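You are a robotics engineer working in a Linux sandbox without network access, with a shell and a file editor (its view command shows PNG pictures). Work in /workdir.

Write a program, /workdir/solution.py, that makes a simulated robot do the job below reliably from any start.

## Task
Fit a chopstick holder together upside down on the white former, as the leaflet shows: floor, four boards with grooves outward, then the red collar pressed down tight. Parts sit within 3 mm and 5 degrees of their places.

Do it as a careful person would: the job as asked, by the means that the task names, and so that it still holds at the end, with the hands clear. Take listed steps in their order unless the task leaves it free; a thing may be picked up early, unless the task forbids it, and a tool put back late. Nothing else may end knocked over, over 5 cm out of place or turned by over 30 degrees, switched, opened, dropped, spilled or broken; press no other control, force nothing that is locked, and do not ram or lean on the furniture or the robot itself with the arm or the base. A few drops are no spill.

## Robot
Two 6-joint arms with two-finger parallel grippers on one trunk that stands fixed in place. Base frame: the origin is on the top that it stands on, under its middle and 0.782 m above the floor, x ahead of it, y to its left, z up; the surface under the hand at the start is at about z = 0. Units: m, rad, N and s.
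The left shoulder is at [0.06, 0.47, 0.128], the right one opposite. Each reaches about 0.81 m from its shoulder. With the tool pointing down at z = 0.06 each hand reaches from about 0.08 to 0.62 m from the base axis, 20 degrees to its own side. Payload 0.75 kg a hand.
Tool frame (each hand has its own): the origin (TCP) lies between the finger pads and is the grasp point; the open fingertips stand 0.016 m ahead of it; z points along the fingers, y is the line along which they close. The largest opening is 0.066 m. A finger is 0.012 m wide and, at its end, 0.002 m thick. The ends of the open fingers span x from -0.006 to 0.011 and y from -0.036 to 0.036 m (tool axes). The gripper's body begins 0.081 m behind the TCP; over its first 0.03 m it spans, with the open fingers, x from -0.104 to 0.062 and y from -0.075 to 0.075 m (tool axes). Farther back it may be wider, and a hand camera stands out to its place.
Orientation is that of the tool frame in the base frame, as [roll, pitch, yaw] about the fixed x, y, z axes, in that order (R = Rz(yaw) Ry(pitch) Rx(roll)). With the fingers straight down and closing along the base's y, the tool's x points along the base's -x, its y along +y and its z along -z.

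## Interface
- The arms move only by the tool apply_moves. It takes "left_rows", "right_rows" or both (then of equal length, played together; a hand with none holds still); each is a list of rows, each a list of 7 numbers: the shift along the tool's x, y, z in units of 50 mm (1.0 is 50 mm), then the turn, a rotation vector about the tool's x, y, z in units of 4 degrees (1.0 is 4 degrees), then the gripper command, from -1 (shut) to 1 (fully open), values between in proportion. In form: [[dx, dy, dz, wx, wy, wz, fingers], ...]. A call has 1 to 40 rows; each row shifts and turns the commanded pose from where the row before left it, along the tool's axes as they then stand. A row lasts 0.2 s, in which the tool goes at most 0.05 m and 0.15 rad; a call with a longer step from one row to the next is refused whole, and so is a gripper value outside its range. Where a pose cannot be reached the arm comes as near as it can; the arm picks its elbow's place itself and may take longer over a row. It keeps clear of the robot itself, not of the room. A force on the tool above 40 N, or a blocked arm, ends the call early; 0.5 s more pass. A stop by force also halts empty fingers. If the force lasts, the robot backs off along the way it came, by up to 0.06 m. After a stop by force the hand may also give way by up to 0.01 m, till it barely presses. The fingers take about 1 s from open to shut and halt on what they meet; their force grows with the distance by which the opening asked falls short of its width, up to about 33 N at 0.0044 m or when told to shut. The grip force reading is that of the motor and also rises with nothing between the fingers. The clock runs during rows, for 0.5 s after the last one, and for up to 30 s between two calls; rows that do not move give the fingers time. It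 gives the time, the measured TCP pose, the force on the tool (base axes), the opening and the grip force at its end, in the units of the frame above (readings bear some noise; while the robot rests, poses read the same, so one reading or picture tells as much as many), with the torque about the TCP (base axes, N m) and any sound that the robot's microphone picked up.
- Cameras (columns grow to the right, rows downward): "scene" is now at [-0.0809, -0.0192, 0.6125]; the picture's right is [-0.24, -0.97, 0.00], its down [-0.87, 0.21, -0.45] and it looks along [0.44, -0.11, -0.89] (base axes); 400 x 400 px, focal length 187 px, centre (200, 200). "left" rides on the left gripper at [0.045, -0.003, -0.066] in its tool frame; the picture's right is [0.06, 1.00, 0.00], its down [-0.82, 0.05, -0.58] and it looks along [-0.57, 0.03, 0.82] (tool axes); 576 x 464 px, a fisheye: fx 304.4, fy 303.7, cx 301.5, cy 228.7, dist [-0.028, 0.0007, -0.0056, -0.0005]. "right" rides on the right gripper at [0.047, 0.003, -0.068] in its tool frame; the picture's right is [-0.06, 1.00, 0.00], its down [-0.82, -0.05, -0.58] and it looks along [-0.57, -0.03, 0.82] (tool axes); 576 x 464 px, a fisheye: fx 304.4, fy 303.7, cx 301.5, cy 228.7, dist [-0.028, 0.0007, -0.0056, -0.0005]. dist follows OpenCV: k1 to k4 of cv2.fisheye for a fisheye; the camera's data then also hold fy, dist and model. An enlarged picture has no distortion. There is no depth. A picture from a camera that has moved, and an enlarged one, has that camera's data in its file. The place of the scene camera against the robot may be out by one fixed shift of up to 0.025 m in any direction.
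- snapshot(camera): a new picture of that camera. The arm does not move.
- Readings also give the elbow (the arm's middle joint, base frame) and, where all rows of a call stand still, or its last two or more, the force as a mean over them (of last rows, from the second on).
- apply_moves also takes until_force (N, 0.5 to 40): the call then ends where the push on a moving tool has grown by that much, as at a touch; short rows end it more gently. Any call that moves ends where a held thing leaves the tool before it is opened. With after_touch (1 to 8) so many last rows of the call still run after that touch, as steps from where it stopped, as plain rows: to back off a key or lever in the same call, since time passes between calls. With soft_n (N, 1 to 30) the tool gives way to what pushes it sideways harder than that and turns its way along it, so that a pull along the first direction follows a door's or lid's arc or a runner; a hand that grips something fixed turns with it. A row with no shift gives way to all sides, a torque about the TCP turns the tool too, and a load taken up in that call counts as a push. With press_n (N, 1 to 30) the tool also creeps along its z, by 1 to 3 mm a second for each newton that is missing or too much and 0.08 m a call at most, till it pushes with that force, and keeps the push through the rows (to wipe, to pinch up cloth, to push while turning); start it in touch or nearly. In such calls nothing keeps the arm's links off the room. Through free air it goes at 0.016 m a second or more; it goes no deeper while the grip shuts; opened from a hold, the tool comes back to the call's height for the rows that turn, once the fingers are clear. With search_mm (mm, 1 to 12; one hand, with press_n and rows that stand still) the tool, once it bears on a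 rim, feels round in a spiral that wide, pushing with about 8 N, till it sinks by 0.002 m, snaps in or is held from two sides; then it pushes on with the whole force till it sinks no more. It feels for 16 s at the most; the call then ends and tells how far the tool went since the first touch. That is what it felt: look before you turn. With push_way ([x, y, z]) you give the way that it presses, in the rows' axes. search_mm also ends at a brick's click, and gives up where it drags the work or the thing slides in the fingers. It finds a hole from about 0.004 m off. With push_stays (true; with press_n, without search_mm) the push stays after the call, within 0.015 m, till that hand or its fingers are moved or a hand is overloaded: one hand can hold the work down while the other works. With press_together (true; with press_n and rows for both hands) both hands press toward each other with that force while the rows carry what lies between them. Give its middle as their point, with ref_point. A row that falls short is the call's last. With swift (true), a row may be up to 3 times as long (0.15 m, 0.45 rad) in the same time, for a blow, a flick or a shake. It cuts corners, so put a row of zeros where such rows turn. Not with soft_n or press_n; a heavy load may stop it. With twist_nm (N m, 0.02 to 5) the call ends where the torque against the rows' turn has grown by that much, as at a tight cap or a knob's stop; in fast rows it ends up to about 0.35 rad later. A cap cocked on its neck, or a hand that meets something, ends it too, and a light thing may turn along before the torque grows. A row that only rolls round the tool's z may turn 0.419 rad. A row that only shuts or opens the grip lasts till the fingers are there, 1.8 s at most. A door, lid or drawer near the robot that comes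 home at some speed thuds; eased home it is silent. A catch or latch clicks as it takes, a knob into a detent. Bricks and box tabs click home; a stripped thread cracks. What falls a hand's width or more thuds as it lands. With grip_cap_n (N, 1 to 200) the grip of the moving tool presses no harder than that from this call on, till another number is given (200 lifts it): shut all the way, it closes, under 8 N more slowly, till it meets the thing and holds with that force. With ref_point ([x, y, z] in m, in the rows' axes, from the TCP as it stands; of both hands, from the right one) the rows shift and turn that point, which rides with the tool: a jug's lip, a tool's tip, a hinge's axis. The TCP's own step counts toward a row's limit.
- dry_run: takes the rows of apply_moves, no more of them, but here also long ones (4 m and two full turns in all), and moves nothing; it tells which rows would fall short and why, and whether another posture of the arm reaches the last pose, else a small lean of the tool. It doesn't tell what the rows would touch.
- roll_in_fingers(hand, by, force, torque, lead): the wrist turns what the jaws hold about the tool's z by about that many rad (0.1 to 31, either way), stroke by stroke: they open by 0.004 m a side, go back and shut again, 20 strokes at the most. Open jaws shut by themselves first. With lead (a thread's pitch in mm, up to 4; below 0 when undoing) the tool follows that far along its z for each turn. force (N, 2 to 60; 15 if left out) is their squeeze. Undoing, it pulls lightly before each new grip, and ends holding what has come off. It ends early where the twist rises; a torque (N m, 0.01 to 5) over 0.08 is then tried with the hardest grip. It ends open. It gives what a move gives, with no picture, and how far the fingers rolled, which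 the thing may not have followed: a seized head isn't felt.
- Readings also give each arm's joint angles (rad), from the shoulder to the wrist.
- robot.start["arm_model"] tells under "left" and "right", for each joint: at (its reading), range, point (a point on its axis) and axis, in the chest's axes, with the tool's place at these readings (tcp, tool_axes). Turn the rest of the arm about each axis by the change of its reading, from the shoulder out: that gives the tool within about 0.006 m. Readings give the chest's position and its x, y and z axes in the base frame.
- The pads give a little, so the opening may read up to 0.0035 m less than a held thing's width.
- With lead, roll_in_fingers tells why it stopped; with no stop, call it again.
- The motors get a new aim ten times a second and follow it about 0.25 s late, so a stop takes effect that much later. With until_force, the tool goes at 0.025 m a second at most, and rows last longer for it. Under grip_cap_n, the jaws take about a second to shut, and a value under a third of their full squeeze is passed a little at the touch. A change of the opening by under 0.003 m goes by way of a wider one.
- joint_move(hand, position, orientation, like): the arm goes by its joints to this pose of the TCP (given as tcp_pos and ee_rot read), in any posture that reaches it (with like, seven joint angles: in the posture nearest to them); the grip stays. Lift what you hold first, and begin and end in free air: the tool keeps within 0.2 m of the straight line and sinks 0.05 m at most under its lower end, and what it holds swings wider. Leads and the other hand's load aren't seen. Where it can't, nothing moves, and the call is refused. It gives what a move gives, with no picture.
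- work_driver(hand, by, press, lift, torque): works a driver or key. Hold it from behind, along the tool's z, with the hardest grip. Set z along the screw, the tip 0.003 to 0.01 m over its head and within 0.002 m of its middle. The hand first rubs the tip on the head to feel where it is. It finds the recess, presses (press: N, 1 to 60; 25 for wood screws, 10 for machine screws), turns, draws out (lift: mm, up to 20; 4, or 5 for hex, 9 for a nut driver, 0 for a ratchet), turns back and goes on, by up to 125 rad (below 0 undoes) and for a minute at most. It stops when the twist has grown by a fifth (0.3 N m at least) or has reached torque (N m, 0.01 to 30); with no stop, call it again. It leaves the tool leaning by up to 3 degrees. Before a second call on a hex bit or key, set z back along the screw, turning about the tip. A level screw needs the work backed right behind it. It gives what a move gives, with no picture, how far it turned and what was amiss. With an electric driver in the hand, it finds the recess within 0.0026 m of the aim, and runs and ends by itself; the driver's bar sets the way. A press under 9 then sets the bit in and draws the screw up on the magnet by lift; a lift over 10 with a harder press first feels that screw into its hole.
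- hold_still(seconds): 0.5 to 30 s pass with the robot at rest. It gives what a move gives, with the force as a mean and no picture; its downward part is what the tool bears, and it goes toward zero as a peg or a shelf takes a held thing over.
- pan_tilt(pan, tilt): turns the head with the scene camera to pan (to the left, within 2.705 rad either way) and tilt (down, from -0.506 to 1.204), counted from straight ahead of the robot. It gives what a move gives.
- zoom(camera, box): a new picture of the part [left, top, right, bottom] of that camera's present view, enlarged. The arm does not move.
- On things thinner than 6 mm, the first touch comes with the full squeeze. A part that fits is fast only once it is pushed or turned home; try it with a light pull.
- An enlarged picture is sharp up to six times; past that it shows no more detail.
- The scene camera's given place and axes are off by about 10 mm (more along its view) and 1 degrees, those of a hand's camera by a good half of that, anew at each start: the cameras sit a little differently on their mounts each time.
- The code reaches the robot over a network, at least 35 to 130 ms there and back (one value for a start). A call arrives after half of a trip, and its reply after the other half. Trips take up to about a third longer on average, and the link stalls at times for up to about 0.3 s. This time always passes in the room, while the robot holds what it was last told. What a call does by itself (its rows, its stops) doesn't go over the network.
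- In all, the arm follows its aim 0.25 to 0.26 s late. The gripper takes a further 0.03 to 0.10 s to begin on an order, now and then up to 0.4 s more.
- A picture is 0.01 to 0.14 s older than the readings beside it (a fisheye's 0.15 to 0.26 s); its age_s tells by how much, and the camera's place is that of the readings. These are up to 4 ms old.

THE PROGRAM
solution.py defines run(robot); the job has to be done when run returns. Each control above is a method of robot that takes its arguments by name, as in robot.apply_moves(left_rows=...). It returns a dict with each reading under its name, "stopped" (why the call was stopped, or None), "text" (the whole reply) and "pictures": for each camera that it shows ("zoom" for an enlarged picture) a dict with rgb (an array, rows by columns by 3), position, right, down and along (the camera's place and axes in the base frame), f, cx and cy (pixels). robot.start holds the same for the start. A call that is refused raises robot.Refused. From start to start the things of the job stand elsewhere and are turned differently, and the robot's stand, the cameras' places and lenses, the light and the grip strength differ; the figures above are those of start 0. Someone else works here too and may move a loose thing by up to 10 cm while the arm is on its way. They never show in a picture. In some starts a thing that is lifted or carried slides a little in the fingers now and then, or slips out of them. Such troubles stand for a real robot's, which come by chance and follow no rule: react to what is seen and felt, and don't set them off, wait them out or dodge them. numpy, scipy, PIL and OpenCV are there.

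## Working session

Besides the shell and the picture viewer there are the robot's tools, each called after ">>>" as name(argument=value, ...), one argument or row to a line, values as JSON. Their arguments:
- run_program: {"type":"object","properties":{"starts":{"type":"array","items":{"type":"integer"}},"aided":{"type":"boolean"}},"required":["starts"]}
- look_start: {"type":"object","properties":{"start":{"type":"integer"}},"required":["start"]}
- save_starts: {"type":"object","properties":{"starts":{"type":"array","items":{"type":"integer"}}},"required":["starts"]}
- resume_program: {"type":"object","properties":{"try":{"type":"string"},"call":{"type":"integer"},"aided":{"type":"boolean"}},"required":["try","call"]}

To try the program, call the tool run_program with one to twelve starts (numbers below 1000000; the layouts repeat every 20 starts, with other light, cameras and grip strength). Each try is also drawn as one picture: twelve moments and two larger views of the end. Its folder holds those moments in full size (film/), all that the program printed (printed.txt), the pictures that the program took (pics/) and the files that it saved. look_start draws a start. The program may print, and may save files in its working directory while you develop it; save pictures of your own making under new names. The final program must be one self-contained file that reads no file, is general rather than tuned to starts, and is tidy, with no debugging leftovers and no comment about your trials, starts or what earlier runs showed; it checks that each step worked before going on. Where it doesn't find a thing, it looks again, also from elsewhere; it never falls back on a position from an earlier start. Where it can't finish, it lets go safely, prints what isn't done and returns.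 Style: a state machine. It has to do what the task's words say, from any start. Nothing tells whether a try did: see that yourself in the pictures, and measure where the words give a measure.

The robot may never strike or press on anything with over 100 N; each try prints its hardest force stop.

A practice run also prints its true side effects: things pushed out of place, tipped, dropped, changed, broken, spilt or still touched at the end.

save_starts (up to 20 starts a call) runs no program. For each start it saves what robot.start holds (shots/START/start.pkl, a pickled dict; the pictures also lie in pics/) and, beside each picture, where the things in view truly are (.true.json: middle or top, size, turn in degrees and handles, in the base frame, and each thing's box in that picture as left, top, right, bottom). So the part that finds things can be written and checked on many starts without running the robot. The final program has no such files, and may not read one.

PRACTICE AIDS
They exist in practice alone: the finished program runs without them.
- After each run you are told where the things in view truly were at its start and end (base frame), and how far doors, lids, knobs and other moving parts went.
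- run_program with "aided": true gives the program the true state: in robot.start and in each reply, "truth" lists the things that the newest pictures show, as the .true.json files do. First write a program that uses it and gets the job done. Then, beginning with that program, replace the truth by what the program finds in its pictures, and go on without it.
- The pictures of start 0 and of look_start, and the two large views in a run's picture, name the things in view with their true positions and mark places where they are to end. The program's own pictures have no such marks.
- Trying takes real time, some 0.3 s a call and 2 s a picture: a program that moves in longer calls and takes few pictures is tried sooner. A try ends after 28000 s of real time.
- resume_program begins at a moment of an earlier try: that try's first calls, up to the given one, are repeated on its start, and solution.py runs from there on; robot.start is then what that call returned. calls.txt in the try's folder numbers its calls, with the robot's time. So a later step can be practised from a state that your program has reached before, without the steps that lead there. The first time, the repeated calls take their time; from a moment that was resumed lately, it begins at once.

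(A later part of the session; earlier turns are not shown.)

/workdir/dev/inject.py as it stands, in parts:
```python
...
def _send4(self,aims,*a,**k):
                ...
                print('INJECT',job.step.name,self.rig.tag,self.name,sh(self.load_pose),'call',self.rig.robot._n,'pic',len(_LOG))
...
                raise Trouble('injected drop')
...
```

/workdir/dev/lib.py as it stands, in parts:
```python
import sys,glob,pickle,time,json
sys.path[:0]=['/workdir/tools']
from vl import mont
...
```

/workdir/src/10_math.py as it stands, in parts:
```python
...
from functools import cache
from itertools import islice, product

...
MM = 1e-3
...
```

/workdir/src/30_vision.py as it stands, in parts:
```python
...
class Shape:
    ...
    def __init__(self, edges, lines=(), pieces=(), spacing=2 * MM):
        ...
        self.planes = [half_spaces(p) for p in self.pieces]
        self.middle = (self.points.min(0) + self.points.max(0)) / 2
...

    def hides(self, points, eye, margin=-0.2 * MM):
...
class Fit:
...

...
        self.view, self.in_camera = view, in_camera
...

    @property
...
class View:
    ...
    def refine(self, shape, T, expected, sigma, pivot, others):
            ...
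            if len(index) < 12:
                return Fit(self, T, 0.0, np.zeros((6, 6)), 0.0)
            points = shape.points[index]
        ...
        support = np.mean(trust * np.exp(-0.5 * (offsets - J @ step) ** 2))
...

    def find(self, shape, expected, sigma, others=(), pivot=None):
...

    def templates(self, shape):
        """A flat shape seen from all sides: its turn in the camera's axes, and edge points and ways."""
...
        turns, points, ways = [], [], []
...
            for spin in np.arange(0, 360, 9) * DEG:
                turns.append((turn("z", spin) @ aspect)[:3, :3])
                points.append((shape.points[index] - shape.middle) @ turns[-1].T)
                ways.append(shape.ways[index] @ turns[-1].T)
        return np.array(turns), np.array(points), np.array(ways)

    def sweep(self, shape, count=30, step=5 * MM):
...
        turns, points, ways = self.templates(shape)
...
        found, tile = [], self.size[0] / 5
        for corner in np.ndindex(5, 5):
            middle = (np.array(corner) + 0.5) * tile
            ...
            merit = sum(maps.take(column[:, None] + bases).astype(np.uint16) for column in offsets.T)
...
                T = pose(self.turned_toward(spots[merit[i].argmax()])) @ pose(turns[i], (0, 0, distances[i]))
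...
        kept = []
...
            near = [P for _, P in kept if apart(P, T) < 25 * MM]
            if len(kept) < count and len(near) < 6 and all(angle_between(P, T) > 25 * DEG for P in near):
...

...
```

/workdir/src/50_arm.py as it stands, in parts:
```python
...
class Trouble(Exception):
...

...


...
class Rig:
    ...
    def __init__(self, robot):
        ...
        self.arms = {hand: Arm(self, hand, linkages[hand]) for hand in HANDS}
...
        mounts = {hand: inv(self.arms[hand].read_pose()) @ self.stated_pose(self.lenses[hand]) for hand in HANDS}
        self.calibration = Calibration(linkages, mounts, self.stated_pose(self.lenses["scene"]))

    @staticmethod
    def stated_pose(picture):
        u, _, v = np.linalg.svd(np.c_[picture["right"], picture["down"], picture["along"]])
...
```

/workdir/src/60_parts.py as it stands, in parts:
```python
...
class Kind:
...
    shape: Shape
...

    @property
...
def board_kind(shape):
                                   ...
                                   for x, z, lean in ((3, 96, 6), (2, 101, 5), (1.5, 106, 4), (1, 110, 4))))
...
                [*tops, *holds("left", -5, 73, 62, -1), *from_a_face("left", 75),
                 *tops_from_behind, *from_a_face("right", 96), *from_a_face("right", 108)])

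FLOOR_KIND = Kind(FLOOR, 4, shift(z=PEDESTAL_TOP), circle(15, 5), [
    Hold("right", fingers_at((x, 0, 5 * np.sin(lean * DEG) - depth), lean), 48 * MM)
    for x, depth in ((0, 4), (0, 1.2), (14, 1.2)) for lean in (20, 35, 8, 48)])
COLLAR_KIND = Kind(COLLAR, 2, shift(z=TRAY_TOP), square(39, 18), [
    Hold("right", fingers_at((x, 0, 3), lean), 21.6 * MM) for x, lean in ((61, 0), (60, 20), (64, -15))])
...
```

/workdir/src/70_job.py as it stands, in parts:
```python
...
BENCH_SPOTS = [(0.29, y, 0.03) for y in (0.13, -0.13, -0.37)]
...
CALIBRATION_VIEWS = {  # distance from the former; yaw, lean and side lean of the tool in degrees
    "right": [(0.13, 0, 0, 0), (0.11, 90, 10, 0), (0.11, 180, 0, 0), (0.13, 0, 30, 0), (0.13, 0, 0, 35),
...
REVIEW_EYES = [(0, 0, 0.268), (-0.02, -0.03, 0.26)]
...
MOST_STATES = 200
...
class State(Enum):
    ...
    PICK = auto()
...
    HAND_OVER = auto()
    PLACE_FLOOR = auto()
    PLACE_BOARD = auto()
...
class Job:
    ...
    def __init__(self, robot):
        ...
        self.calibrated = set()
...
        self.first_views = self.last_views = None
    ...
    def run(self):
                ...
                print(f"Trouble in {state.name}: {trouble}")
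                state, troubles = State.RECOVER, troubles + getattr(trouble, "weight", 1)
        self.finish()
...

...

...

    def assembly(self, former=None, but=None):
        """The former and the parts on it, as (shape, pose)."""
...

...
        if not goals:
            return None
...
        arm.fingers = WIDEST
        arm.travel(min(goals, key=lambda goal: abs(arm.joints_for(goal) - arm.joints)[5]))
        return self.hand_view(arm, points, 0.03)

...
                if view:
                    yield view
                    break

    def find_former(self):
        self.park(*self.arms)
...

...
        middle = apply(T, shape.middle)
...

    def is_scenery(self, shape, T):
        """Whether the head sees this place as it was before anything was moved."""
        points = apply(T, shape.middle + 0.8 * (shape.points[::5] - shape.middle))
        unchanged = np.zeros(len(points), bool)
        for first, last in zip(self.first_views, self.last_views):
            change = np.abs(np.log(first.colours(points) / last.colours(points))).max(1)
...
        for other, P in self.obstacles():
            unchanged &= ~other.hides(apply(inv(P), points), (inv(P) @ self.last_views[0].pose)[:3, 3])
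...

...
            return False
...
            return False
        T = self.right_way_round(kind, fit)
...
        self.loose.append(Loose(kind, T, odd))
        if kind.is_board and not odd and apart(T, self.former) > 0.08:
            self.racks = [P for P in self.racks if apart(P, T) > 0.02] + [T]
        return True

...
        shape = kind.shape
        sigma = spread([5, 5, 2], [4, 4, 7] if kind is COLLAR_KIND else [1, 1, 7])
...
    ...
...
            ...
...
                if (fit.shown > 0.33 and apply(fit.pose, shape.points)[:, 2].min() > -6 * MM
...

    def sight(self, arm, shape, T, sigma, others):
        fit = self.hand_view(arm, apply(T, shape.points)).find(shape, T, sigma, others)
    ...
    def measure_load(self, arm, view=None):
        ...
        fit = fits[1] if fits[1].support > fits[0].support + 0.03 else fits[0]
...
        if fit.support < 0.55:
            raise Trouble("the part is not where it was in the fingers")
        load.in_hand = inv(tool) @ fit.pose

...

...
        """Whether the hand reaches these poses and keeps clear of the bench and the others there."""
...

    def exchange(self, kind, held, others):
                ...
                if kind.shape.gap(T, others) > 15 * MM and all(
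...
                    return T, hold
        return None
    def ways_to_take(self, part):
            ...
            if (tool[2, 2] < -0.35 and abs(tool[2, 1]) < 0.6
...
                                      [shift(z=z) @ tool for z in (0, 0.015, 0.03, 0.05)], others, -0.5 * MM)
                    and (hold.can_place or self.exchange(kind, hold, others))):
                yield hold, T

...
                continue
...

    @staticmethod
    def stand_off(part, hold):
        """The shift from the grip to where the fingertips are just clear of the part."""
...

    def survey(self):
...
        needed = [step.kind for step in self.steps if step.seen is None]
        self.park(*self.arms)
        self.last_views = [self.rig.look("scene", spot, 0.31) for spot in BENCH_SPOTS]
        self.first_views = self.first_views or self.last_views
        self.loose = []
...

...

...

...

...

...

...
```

```bash
cd /workdir && python3 - <<'E'
import sys; sys.path.insert(0,'/workdir/tools')
from rep import *
between('src/30_vision.py','    def templates(','    def sweep(','''    def templates(self, shape):
        """A flat shape seen from all sides: its turn in the camera's axes, and edge points and ways."""
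        faces = [turn("y", side * np.pi / 2) for side in (1, -1)] if shape.dark.any() else [np.eye(4)]
        aspects = [turn("x", slant * DEG) @ turn("z", side) @ face for face in faces
                   for slant in (0, 25, 40, 52, 62, 70)
                   for side in np.linspace(0, 2 * np.pi, 1 + int(0.3 * slant), endpoint=False)]
        turns, points, ways = [], [], []
        for aspect in aspects:
            index = np.resize(self.visible(shape, shift(z=0.4) @ aspect @ shift(*-shape.middle), (), 56, True), 56)
            for spin in np.arange(0, 360, 9) * DEG:
                turns.append((turn("z", spin) @ aspect)[:3, :3])
                points.append((shape.points[index] - shape.middle) @ turns[-1].T)
                ways.append(shape.ways[index] @ turns[-1].T)
        return np.array(turns), np.array(points), np.array(ways)

''')
rep('src/30_vision.py','''            for i in np.argsort(merit.max(1))[-60:]:
''','''            worth = (merit.max(1) - merit.mean()) * np.ptp(points[..., :2], axis=1).prod(1) ** 0
            worth *= np.linalg.det(points[..., :2].swapaxes(1, 2) @ points[..., :2]) ** 0.12
            for i in np.argsort(worth)[-60:]:
''','found.append((int(merit[i].max()), self.pose @ T))','found.append((worth[i], self.pose @ T))')
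rep('src/30_vision.py','''            worth = (merit.max(1) - merit.mean()) * np.ptp(points[..., :2], axis=1).prod(1) ** 0
            worth *= np.linalg.det(points[..., :2].swapaxes(1, 2) @ points[..., :2]) ** 0.12
''','''            worth = (merit.max(1) - merit.mean() / 2) * breadth
''','''        found, tile = [], self.size[0] / 5
''','''        breadth = np.linalg.det(points[..., :2].swapaxes(1, 2) @ points[..., :2]) ** 0.1
        found, tile = [], self.size[0] / 5
''')
rep('src/60_parts.py',
'''    """A kind of part: the yaws that leave it the same, its usual and odd rests, its holds (best first)."""
    shape: Shape
    symmetry: int
    usual_rests: list
    odd_rests: list
    holds: list
''','''    """A kind of part."""
    shape: Shape
    symmetry: int  # how many yaws leave it the same
    rest: np.ndarray  # its height on the tray
    top: np.ndarray  # points that show from above when it is in its place
    holds: list  # best first
''',
'''    odd = [shift(z=z) @ turn("y", side * lean * DEG) for side in (1, -1)
           for lean, z in ((90, 0.009), (70, 0.009), (45, 0.009), (20, 0.012), (108, 0.04))]
    return Kind(shape, 1, [shift(z=TRAY_TOP)], odd,
''','''    return Kind(shape, 1, shift(z=TRAY_TOP), block([0], (-9, -3, 3, 9), [109]),
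''',
'flat_kind(FLOOR, 4, PEDESTAL_TOP, [','Kind(FLOOR, 4, shift(z=PEDESTAL_TOP), circle(15, 5), [',
'flat_kind(COLLAR, 2, TRAY_TOP, [','Kind(COLLAR, 2, shift(z=TRAY_TOP), square(39, 18), [')
between('src/60_parts.py','def flat_kind(','FLOOR_KIND =','')
between('src/70_job.py','    def view_from_above(','    def find_former(','''    def view_from(self, arm, eye, points):
        """A picture of the points from this place, between the open fingers; None if out of reach."""
        way = (eye - points.mean(0)) / norm(eye - points.mean(0))
        camera = shift(*eye) @ turn("y", np.arctan2(way[0], way[2])) @ turn("x", -np.arcsin(way[1]))
        tool = turn("y", 20 * DEG) @ DOWN @ shift(*-self.rig.calibration.mount(arm.name)[:3, 3])
        goals = [camera @ turn("z", yaw_of(self.former) + k * np.pi / 2) @ tool for k in range(4)]
        goals = [goal for goal in goals if arm.reaches(goal) and apart(arm.raised(goal), goal) < 5 * MM
                 and HAND.gap(goal, self.rig.body) > 10 * MM]
        if not goals:
            return None
        self.park(self.other(arm))
        arm.fingers = WIDEST
        arm.travel(min(goals, key=lambda goal: abs(arm.joints_for(goal) - arm.joints)[5]))
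        return self.hand_view(arm, points, 0.03)

    def close_views(self, spot):
        """Pictures of a place on the bench by the nearer hand: from the head's side, then from above."""
        toward_head = self.rig.calibration.mount("scene")[:3, 3] - spot
        for way in (toward_head / norm(toward_head), np.array([0, 0, 1])):
            for arm in self.arms[::1 if spot[1] > 0 else -1]:
                view = self.view_from(arm, spot + way * (0.265 - spot[2]) / way[2], spot + square(115, 0))
                if view:
                    yield view
                    break

''')
between('src/70_job.py','    def is_known(','    def sight(','''    def is_taken(self, shape, T):
        """Whether something known is in the way of a part with this pose."""
        middle = apply(T, shape.middle)
        return any(norm(apply(P, other.middle) - middle) < (8 if COLLAR in (shape, other) else 20) * MM
                   for other, P in self.obstacles() if other not in (FORMER, RACK))

    def is_scenery(self, shape, T):
        """Whether the head sees this place as it was before anything was moved."""
        points = apply(T, shape.middle + 0.8 * (shape.points[::5] - shape.middle))
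        unchanged = np.zeros(len(points), bool)
        for first, last in zip(self.first_views, self.last_views):
            change = np.abs(np.log(first.colours(points) / last.colours(points))).max(1)
            unchanged |= first.free(first.project(points)) & (change < 0.08)
        for other, P in self.obstacles():
            unchanged &= ~other.hides(apply(inv(P), points), (inv(P) @ self.last_views[0].pose)[:3, 3])
        return unchanged.mean() > 0.8

    def note(self, kind, fit):
        """Keep a fit as a loose part if it is good and no other kind of board suits the picture better."""
        rival = {NARROW: WIDE, WIDE: NARROW}.get(kind.shape)
        if fit.support < 0.72 or self.is_taken(kind.shape, fit.pose) or not self.looks_like(kind, fit):
            return False
        if rival and fit.view.find(rival, fit.pose, spread(5, 3), self.obstacles()).support > fit.support:
            return False
        T = self.right_way_round(kind, fit)
        odd = tilt_of(T) > 8 * DEG or abs(T[2, 3] - kind.rest[2, 3]) > 10 * MM
        self.loose.append(Loose(kind, T, odd))
        if kind.is_board and not odd and apart(T, self.former) > 0.08:
            self.racks = [P for P in self.racks if apart(P, T) > 0.02] + [T]
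        return True

    def search_trays(self, kind, view):
        """Note the parts of this kind that the head's picture shows resting in the usual way."""
        shape = kind.shape
        sigma = spread([5, 5, 2], [4, 4, 7] if kind is COLLAR_KIND else [1, 1, 7])
        yaws = np.arange(0, 360 / kind.symmetry, 9 if kind is COLLAR_KIND else 15) * DEG
        fits = [view.find(shape, T, sigma) for T in view.scan(shape, kind.rest, yaws, 6)
                if not self.is_taken(shape, T)]
        for fit in sorted(fits, key=lambda fit: -fit.support):
            if (fit.support > 0.62 and not self.is_taken(shape, fit.pose) and self.looks_like(kind, fit)
                    and not any(apart(fit.pose, T) < 0.02 for T in self.doubted)):
                close = self.rig.look("scene", apply(fit.pose, shape.points), 0.03)
                self.note(kind, close.find(shape, fit.pose, spread(2, 2), self.obstacles()))

    def search_bench(self, kind):
        """Look from near by for a part in any posture: where the head sees new edges, then all over."""
        shape, spots = kind.shape, []
        for view, first in zip(self.last_views, self.first_views):
            if self.dropped:
                view.ignore_edges_of(first)
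        guesses = sorted((guess for view in self.last_views for guess in view.sweep(shape)), key=lambda g: -g[0])
        for spot in [apply(T, shape.middle) for _, T in guesses]:
            if len(spots) < 4 and all(norm(spot - other) > 0.06 for other in spots):
                spots.append(spot)
        for view in (view for spot in spots + SEARCH_SPOTS for view in self.close_views(spot)):
            others = self.obstacles()
            fits = [view.find(shape, T, spread(7, 9), others) for _, T in view.sweep(shape)]
            for fit in sorted(fits, key=lambda fit: -fit.support):
                if (fit.shown > 0.45 and apply(fit.pose, shape.points)[:, 2].min() > -6 * MM
                        and not (self.dropped and self.is_scenery(shape, fit.pose)) and self.note(kind, fit)):
                    return

''')
between('src/70_job.py','    def survey(','    def pick(','''    def survey(self):
        """Find the loose parts; if one that is needed next is missing, look for it from near by."""
        needed = [step.kind for step in self.steps if step.seen is None]
        self.park(*self.arms)
        self.last_views = [self.rig.look("scene", spot, 0.31) for spot in BENCH_SPOTS]
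        self.first_views = self.first_views or self.last_views
        self.loose = []
        for kind, view in product(dict.fromkeys(needed), self.last_views):
            if len(self.found(kind)) < needed.count(kind):
                self.search_trays(kind, view)
        if len(self.found(needed[0])) < needed.count(needed[0]):
            self.search_bench(needed[0])
        if not self.found(needed[0]):
            raise Trouble(f"the {self.step.name} is not to be seen", weight=5)
        return State.PICK

''')
between('src/70_job.py','    def pick(','    def hand_over(','''    def pick(self):
        if self.left.load:
            return State.HAND_OVER
        parts = self.found(self.step.kind)
        if not parts:
            return State.SURVEY
        parts = [part for part in parts if part.odd] or parts
        ways = [(part, *way) for part in parts for way in islice(self.ways_to_take(part), 1 + len(self.failed))]
        if not ways or parts[0].odd and len(self.failed) > 2:
            return State.PUSH_FREE

        def rank(way):
            part, hold, T = way
            failures = sum(alike(T @ hold.tool, tool) for tool in self.failed) // (1 if part.odd else 2)
            return failures, part.kind.holds.index(hold), T[0, 3]

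        part, hold, T = min(ways, key=rank)
        arm, others = self.rig.arms[hold.hand], self.obstacles(part)
        self.failed.append(T @ hold.tool)
        self.park(self.other(arm))
        part.pose = T
        self.doubted.append(T)
        if not self.hover(arm, part, hold, others):
            return State.PICK
        self.take(arm, part, hold, others)
        self.loose.remove(part)
        self.failed, self.doubted, self.retries = [], [], 0
        arm.rise(0.045, 8 * MM)
        self.measure_load(arm)
        return self.next_for_load(arm)

    def push_free(self):
        """Tip or slide a part that no hand can grip toward open space, with shut fingertips."""
        part = max(self.found(self.step.kind), key=lambda part: part.odd)
        push = max(self.ways_to_push(part), key=lambda push: push[0], default=None)
        if not push:
            raise Trouble(f"no hand can get at the {self.step.name}", weight=4)
        _, arm, begin, end = push
        self.failed = []
        self.park(self.other(arm))
        arm.grip(0.5 * MM)
        arm.travel(shift(z=0.025) @ begin)
        arm.settle(shift(z=0.025) @ begin)
        arm.move(begin, end, step=4 * MM)
        raise Trouble(f"the {self.step.name} could not be gripped and was pushed aside")

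''')
rep('src/70_job.py',
'''    @staticmethod
    def stand_off(''','''    def ways_to_push(self, part):
        """Pushes along the part's own axes as (merit, arm, first and last pose); tipping it is best."""
        shape, others = part.kind.shape, self.obstacles(part)
        points, middle = apply(part.pose, shape.points), apply(part.pose, shape.middle)
        height = max(points[:, 2].min() + 2 * MM, middle[2] + 0.15 * np.ptp(points[:, 2]) - 2 * MM)
        for axis, side, arm in product(range(3), (1, -1), self.arms):
            way = side * part.pose[:3, axis] * (1, 1, 0)
            if norm(way) < 0.6:
                continue
            way /= norm(way)
            back = ((points[points[:, 2] > height - 3 * MM] - middle) @ way).min() - 15 * MM
            merit = (min(shape.gap(shift(*way * 0.035) @ part.pose, others), 0.03)
                     + 0.04 * (axis == np.ptp(shape.points, axis=0).argmin()))
            for yaw in np.arctan2(way[1], way[0]) + np.arange(4) * np.pi / 2:
                tools = [shift(*middle[:2] + way[:2] * s, height) @ turn("z", yaw) @ fingers_at((0, 0, 0), 0)
                         for s in (back, back + 0.04)]
                if self.has_room(arm, 0, tools, others, 1 * MM):
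                    yield merit, arm, *tools

    @staticmethod
    def stand_off(''',
'''    def has_room(self, hold, tools, others, gap):''','''    def has_room(self, arm, opening, tools, others, gap):''',
'''        others = others + [(ARM_BASE, shift(*arm.linkage.shoulder[:2])) for arm in self.arms]
        return (self.rig.arms[hold.hand].reaches(*tools)
                and apply(tools[0], np.concatenate(HAND.pieces[2:]))[:, 2].min() > 0.02
                and all(hand_shape(hold.opening).gap(tool, others) > gap for tool in tools))
''','''        return (arm.reaches(*tools) and apply(tools[0], np.concatenate(HAND.pieces[2:]))[:, 2].min() > 0.02
                and all(hand_shape(opening).gap(tool, others + self.rig.body) > gap for tool in tools))
''',
'''                        self.has_room(h, [T @ h.tool, shift(z=0.04) @ T @ h.tool],
                                      others + [(TRUNK, np.eye(4))], 5 * MM) for h in (hold, held)):
''','''                        self.has_room(self.rig.arms[h.hand], h.opening, [T @ h.tool, shift(z=0.04) @ T @ h.tool],
                                      others, 5 * MM) for h in (hold, held)):
''',
'''                    and self.has_room(hold, [shift(z=z) @ tool for z in (0, 0.015, 0.03, 0.05)], others, -0.5 * MM)
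''','''                    and self.has_room(self.rig.arms[hold.hand], hold.opening,
                                      [shift(z=z) @ tool for z in (0, 0.015, 0.03, 0.05)], others, -0.5 * MM)
''',
'''    def assembly(self, former=None''','''    def other(self, arm):
        return self.left if arm is self.right else self.right

    def found(self, kind):
        return [part for part in self.loose if part.kind is kind]

    def assembly(self, former=None''',
'self.loose, self.racks, self.failed = [], [], []','self.loose, self.racks, self.failed, self.doubted = [], [], [], []',
'self.view_from_above(self.right,','self.view_from(self.right,',
'''        self.park(self.left)
        unseen''','''        unseen''',
'''    HAND_OVER = auto()
''','''    PUSH_FREE = auto()
    HAND_OVER = auto()
''',
'CALIBRATION_VIEWS = {','SEARCH_SPOTS = [np.array([x, y, 0.02]) for y in (-0.07, -0.25, -0.42, 0.1, 0.26) for x in (0.42, 0.24)]\nCALIBRATION_VIEWS = {',
'State.RECOVER, troubles + 1','State.RECOVER, troubles + getattr(trouble, "weight", 1)',
'MOST_TROUBLES = 14','MOST_TROUBLES = 20',
'''        if fit.support < 0.62 or (np.abs(miss) > limits).any():
''','''        red, _, blue = np.median(view.colours(apply(fit.pose, step.kind.top)), axis=0)
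        if fit.support < 0.62 or red < 1.4 * blue or (np.abs(miss) > limits).any():
''',
'''        if fit.support < 0.55:
            raise Trouble("the part is not where it was in the fingers")
''','''        if fit.support < 0.7:
            fit = best([fit] + [view.find(load.shape, shift(z=-slide * MM) @ tool @ load.in_hand,
                                          spread([6, 1.5, 6], [5, 12, 5]), self.assembly(), pinch)
                                for slide in (0, 12, 24, 36)])
        if fit.support < 0.55:
            raise Trouble("the part is not where it was in the fingers")
''',
'''        if self.collar.seen is None and self.board_to_lean():
            return State.LEAN_BOARD
''','''        if self.collar.seen is None and self.board_to_lean():
            return State.LEAN_BOARD
        if self.left.load:
            return State.HAND_OVER
''',
'''        if self.left.load:
            return State.HAND_OVER
        parts''','''        parts''')
rep('src/10_math.py','import islice','import islice, product')
rep('src/50_arm.py','''    """A step did not work out."""
''','''    """A step did not work out; the weight is how much of the patience that uses up."""

    def __init__(self, reason, weight=1):
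        super().__init__(reason)
        self.weight = weight
''',
'''        mounts = {hand: inv(''','''        self.body = [(TRUNK, np.eye(4))] + [(ARM_BASE, shift(*linkages[hand].shoulder[:2])) for hand in HANDS]
        mounts = {hand: inv(''')
rep('src/30_vision.py','''        for _, T in sorted(found, key=lambda entry: -entry[0]):
            near = [P for P in kept if''','''        for worth, T in sorted(found, key=lambda entry: -entry[0]):
            near = [P for _, P in kept if''','''                kept.append(T)
        return [T @ shift(*-shape.middle) for T in kept]''','''                kept.append((worth, T))
        return [(worth, T @ shift(*-shape.middle)) for worth, T in kept]''',
'"""Likely poses of a shape that lies, stands or leans anywhere on the bench."""','"""Likely poses of a shape that lies, stands or leans anywhere on the bench, as (worth, pose)."""',
'''    def __init__(self, view, in_camera, support, information):
        self.view, self.in_camera = view, in_camera
        self.support, self.information = support, information
''','''    def __init__(self, view, in_camera, support, information, shown):
        self.view, self.in_camera = view, in_camera
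        self.support, self.information, self.shown = support, information, shown
''',
'Fit(self, T, 0.0, np.zeros((6, 6)))','Fit(self, T, 0.0, np.zeros((6, 6)), 0.0)',
'''        return Fit(self, T, support, information)
''','''        area = cv2.contourArea(cv2.convexHull(u.astype(np.float32))) * (apply(T, shape.middle)[2] / self.f) ** 2
        return Fit(self, T, support, information, area / shape.area)
''',
'''        self.middle = (self.points.min(0) + self.points.max(0)) / 2
''','''        self.middle = (self.points.min(0) + self.points.max(0)) / 2
        self.area = np.sort(np.ptp(self.points, axis=0))[1:].prod()
''')
rep('src/70_job.py','fit.shown > 0.45','fit.shown > 0.33')
rep('dev/inject.py',"self.fingers=min(WIDEST,self.opening+.007); _send3(self,[],2); self.fingers=0; _send3(self,[],2)",
"self.fingers=min(WIDEST,self.opening+.005); _send3(self,aims[i+1:i+2],2); _send3(self,[shift(z=z)@self.aim for z in (.01,.02,.03,.04)],2); self.fingers=0; _send3(self,[],2)")
E
bash tools/build.sh dev/hooks.py dev/inject.py; python3 -m pyflakes solution.py 2>/dev/null | head; cat > dev/odd.py <<'E'
import sys; sys.path.insert(0,'/workdir/dev')
from lib import *
for run in ('020_start200','020_start201','020_start212','020_start214'):
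    log=load(run); sv=[i for i,e in enumerate(log) if e['tag']=='survey' and log[i-1]['tag']!='survey']
    for shape,name in ((NARROW,'narrow'),(FLOOR,'floor')):
        G=[]; t0=time.time()
        for k in range(3):
            e=log[sv[-4]+k]; v=view_of(e); v.ignore_edges_of(view_of(log[sv[0]+k])); G+=v.sweep(shape)
        tr=[t for k in range(3) for t in log[sv[-4]+k]['truth'] if name in t['name']]; S=[]
        for w,T in sorted(G,key=lambda g:-g[0]):
            p=apply(T,shape.middle)
            if len(S)<4 and all(norm(p-q)>.06 for q,_ in S): S.append((p,w))
        print(run,name,'%.0fs'%(time.time()-t0),[(int(w),int(1e3*min(norm(p-t['centre']) for t in tr))) for p,w in S])
E
python3 dev/odd.py; cd dev; python3 plan.py | cut -c1-70 | grep -e NONE -e '^0' -e "'r[1-9]"
```

```text
1907 solution.py
020_start200 narrow 20s [(3641, 57), (3594, 7), (2292, 148), (1862, 135)]
020_start200 floor 9s [(2958, 4), (2272, 221), (1669, 77), (1461, 142)]
020_start201 narrow 20s [(2138, 124), (2134, 15), (1823, 103), (1557, 128)]
020_start201 floor 9s [(2607, 2), (2095, 168), (1515, 77), (1412, 74)]
020_start212 narrow 20s [(2345, 59), (2290, 129), (2260, 56), (2114, 16)]
020_start212 floor 9s [(3019, 16), (2114, 264), (1945, 201), (1549, 218)]
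020_start214 narrow 20s [(2787, 5), (2655, 65), (2117, 193), (1941, 118)]
020_start214 floor 9s [(2092, 139), (1935, 356), (1603, 323), (1318, 184)]
0 [ 0.33 -0.15] ['r0', 'r0', 'l4@0', 'l4@0', 'l4@0', 'r0'] 0.6sTraceback (most recent call last):
  File "/workdir/dev/plan.py", line 26, in <module>
    S,h2=j.exchange(step.kind,h,j.obstacles()); o+='@%d'%next(i for i,P in enumerate(HAND_OVER_STAGES) if alike(P@turn('z',np.pi*h.behind),S))
                                                         ~~~~^^^^^^^^^^^^^^^^^^^^^^^^^^^^^^^^^^^^^^^^^^^^^^^^^^^^^^^^^^^^^^^^^^^^^^^^^^^^^^^^^
StopIteration
```

```bash
cd /workdir; ls; ls src dev tools; wc -l src/*.py
```

```text
__pycache__
dev
pics
runs
shots
solution.py
src
start0
tools
dev:
base0.py
exp_cal.py
exp_leaf.py
exp_sync.py
exp_under.py
fit_fing.py
fit_former.py
fit_kin.py
fit_parts.py
geo.py
hooks.py
inject.py
job_draft.py
kin.py
lib.py
odd.py
plan.py
reach.py
show.py

src:
10_math.py
30_vision.py
40_shapes.py
50_arm.py
60_parts.py
70_job.py

tools:
build.sh
mont.py
rep.py
sum.sh
vl.py
   86 src/10_math.py
  365 src/30_vision.py
  123 src/40_shapes.py
  348 src/50_arm.py
  122 src/60_parts.py
  748 src/70_job.py
 1792 total
```

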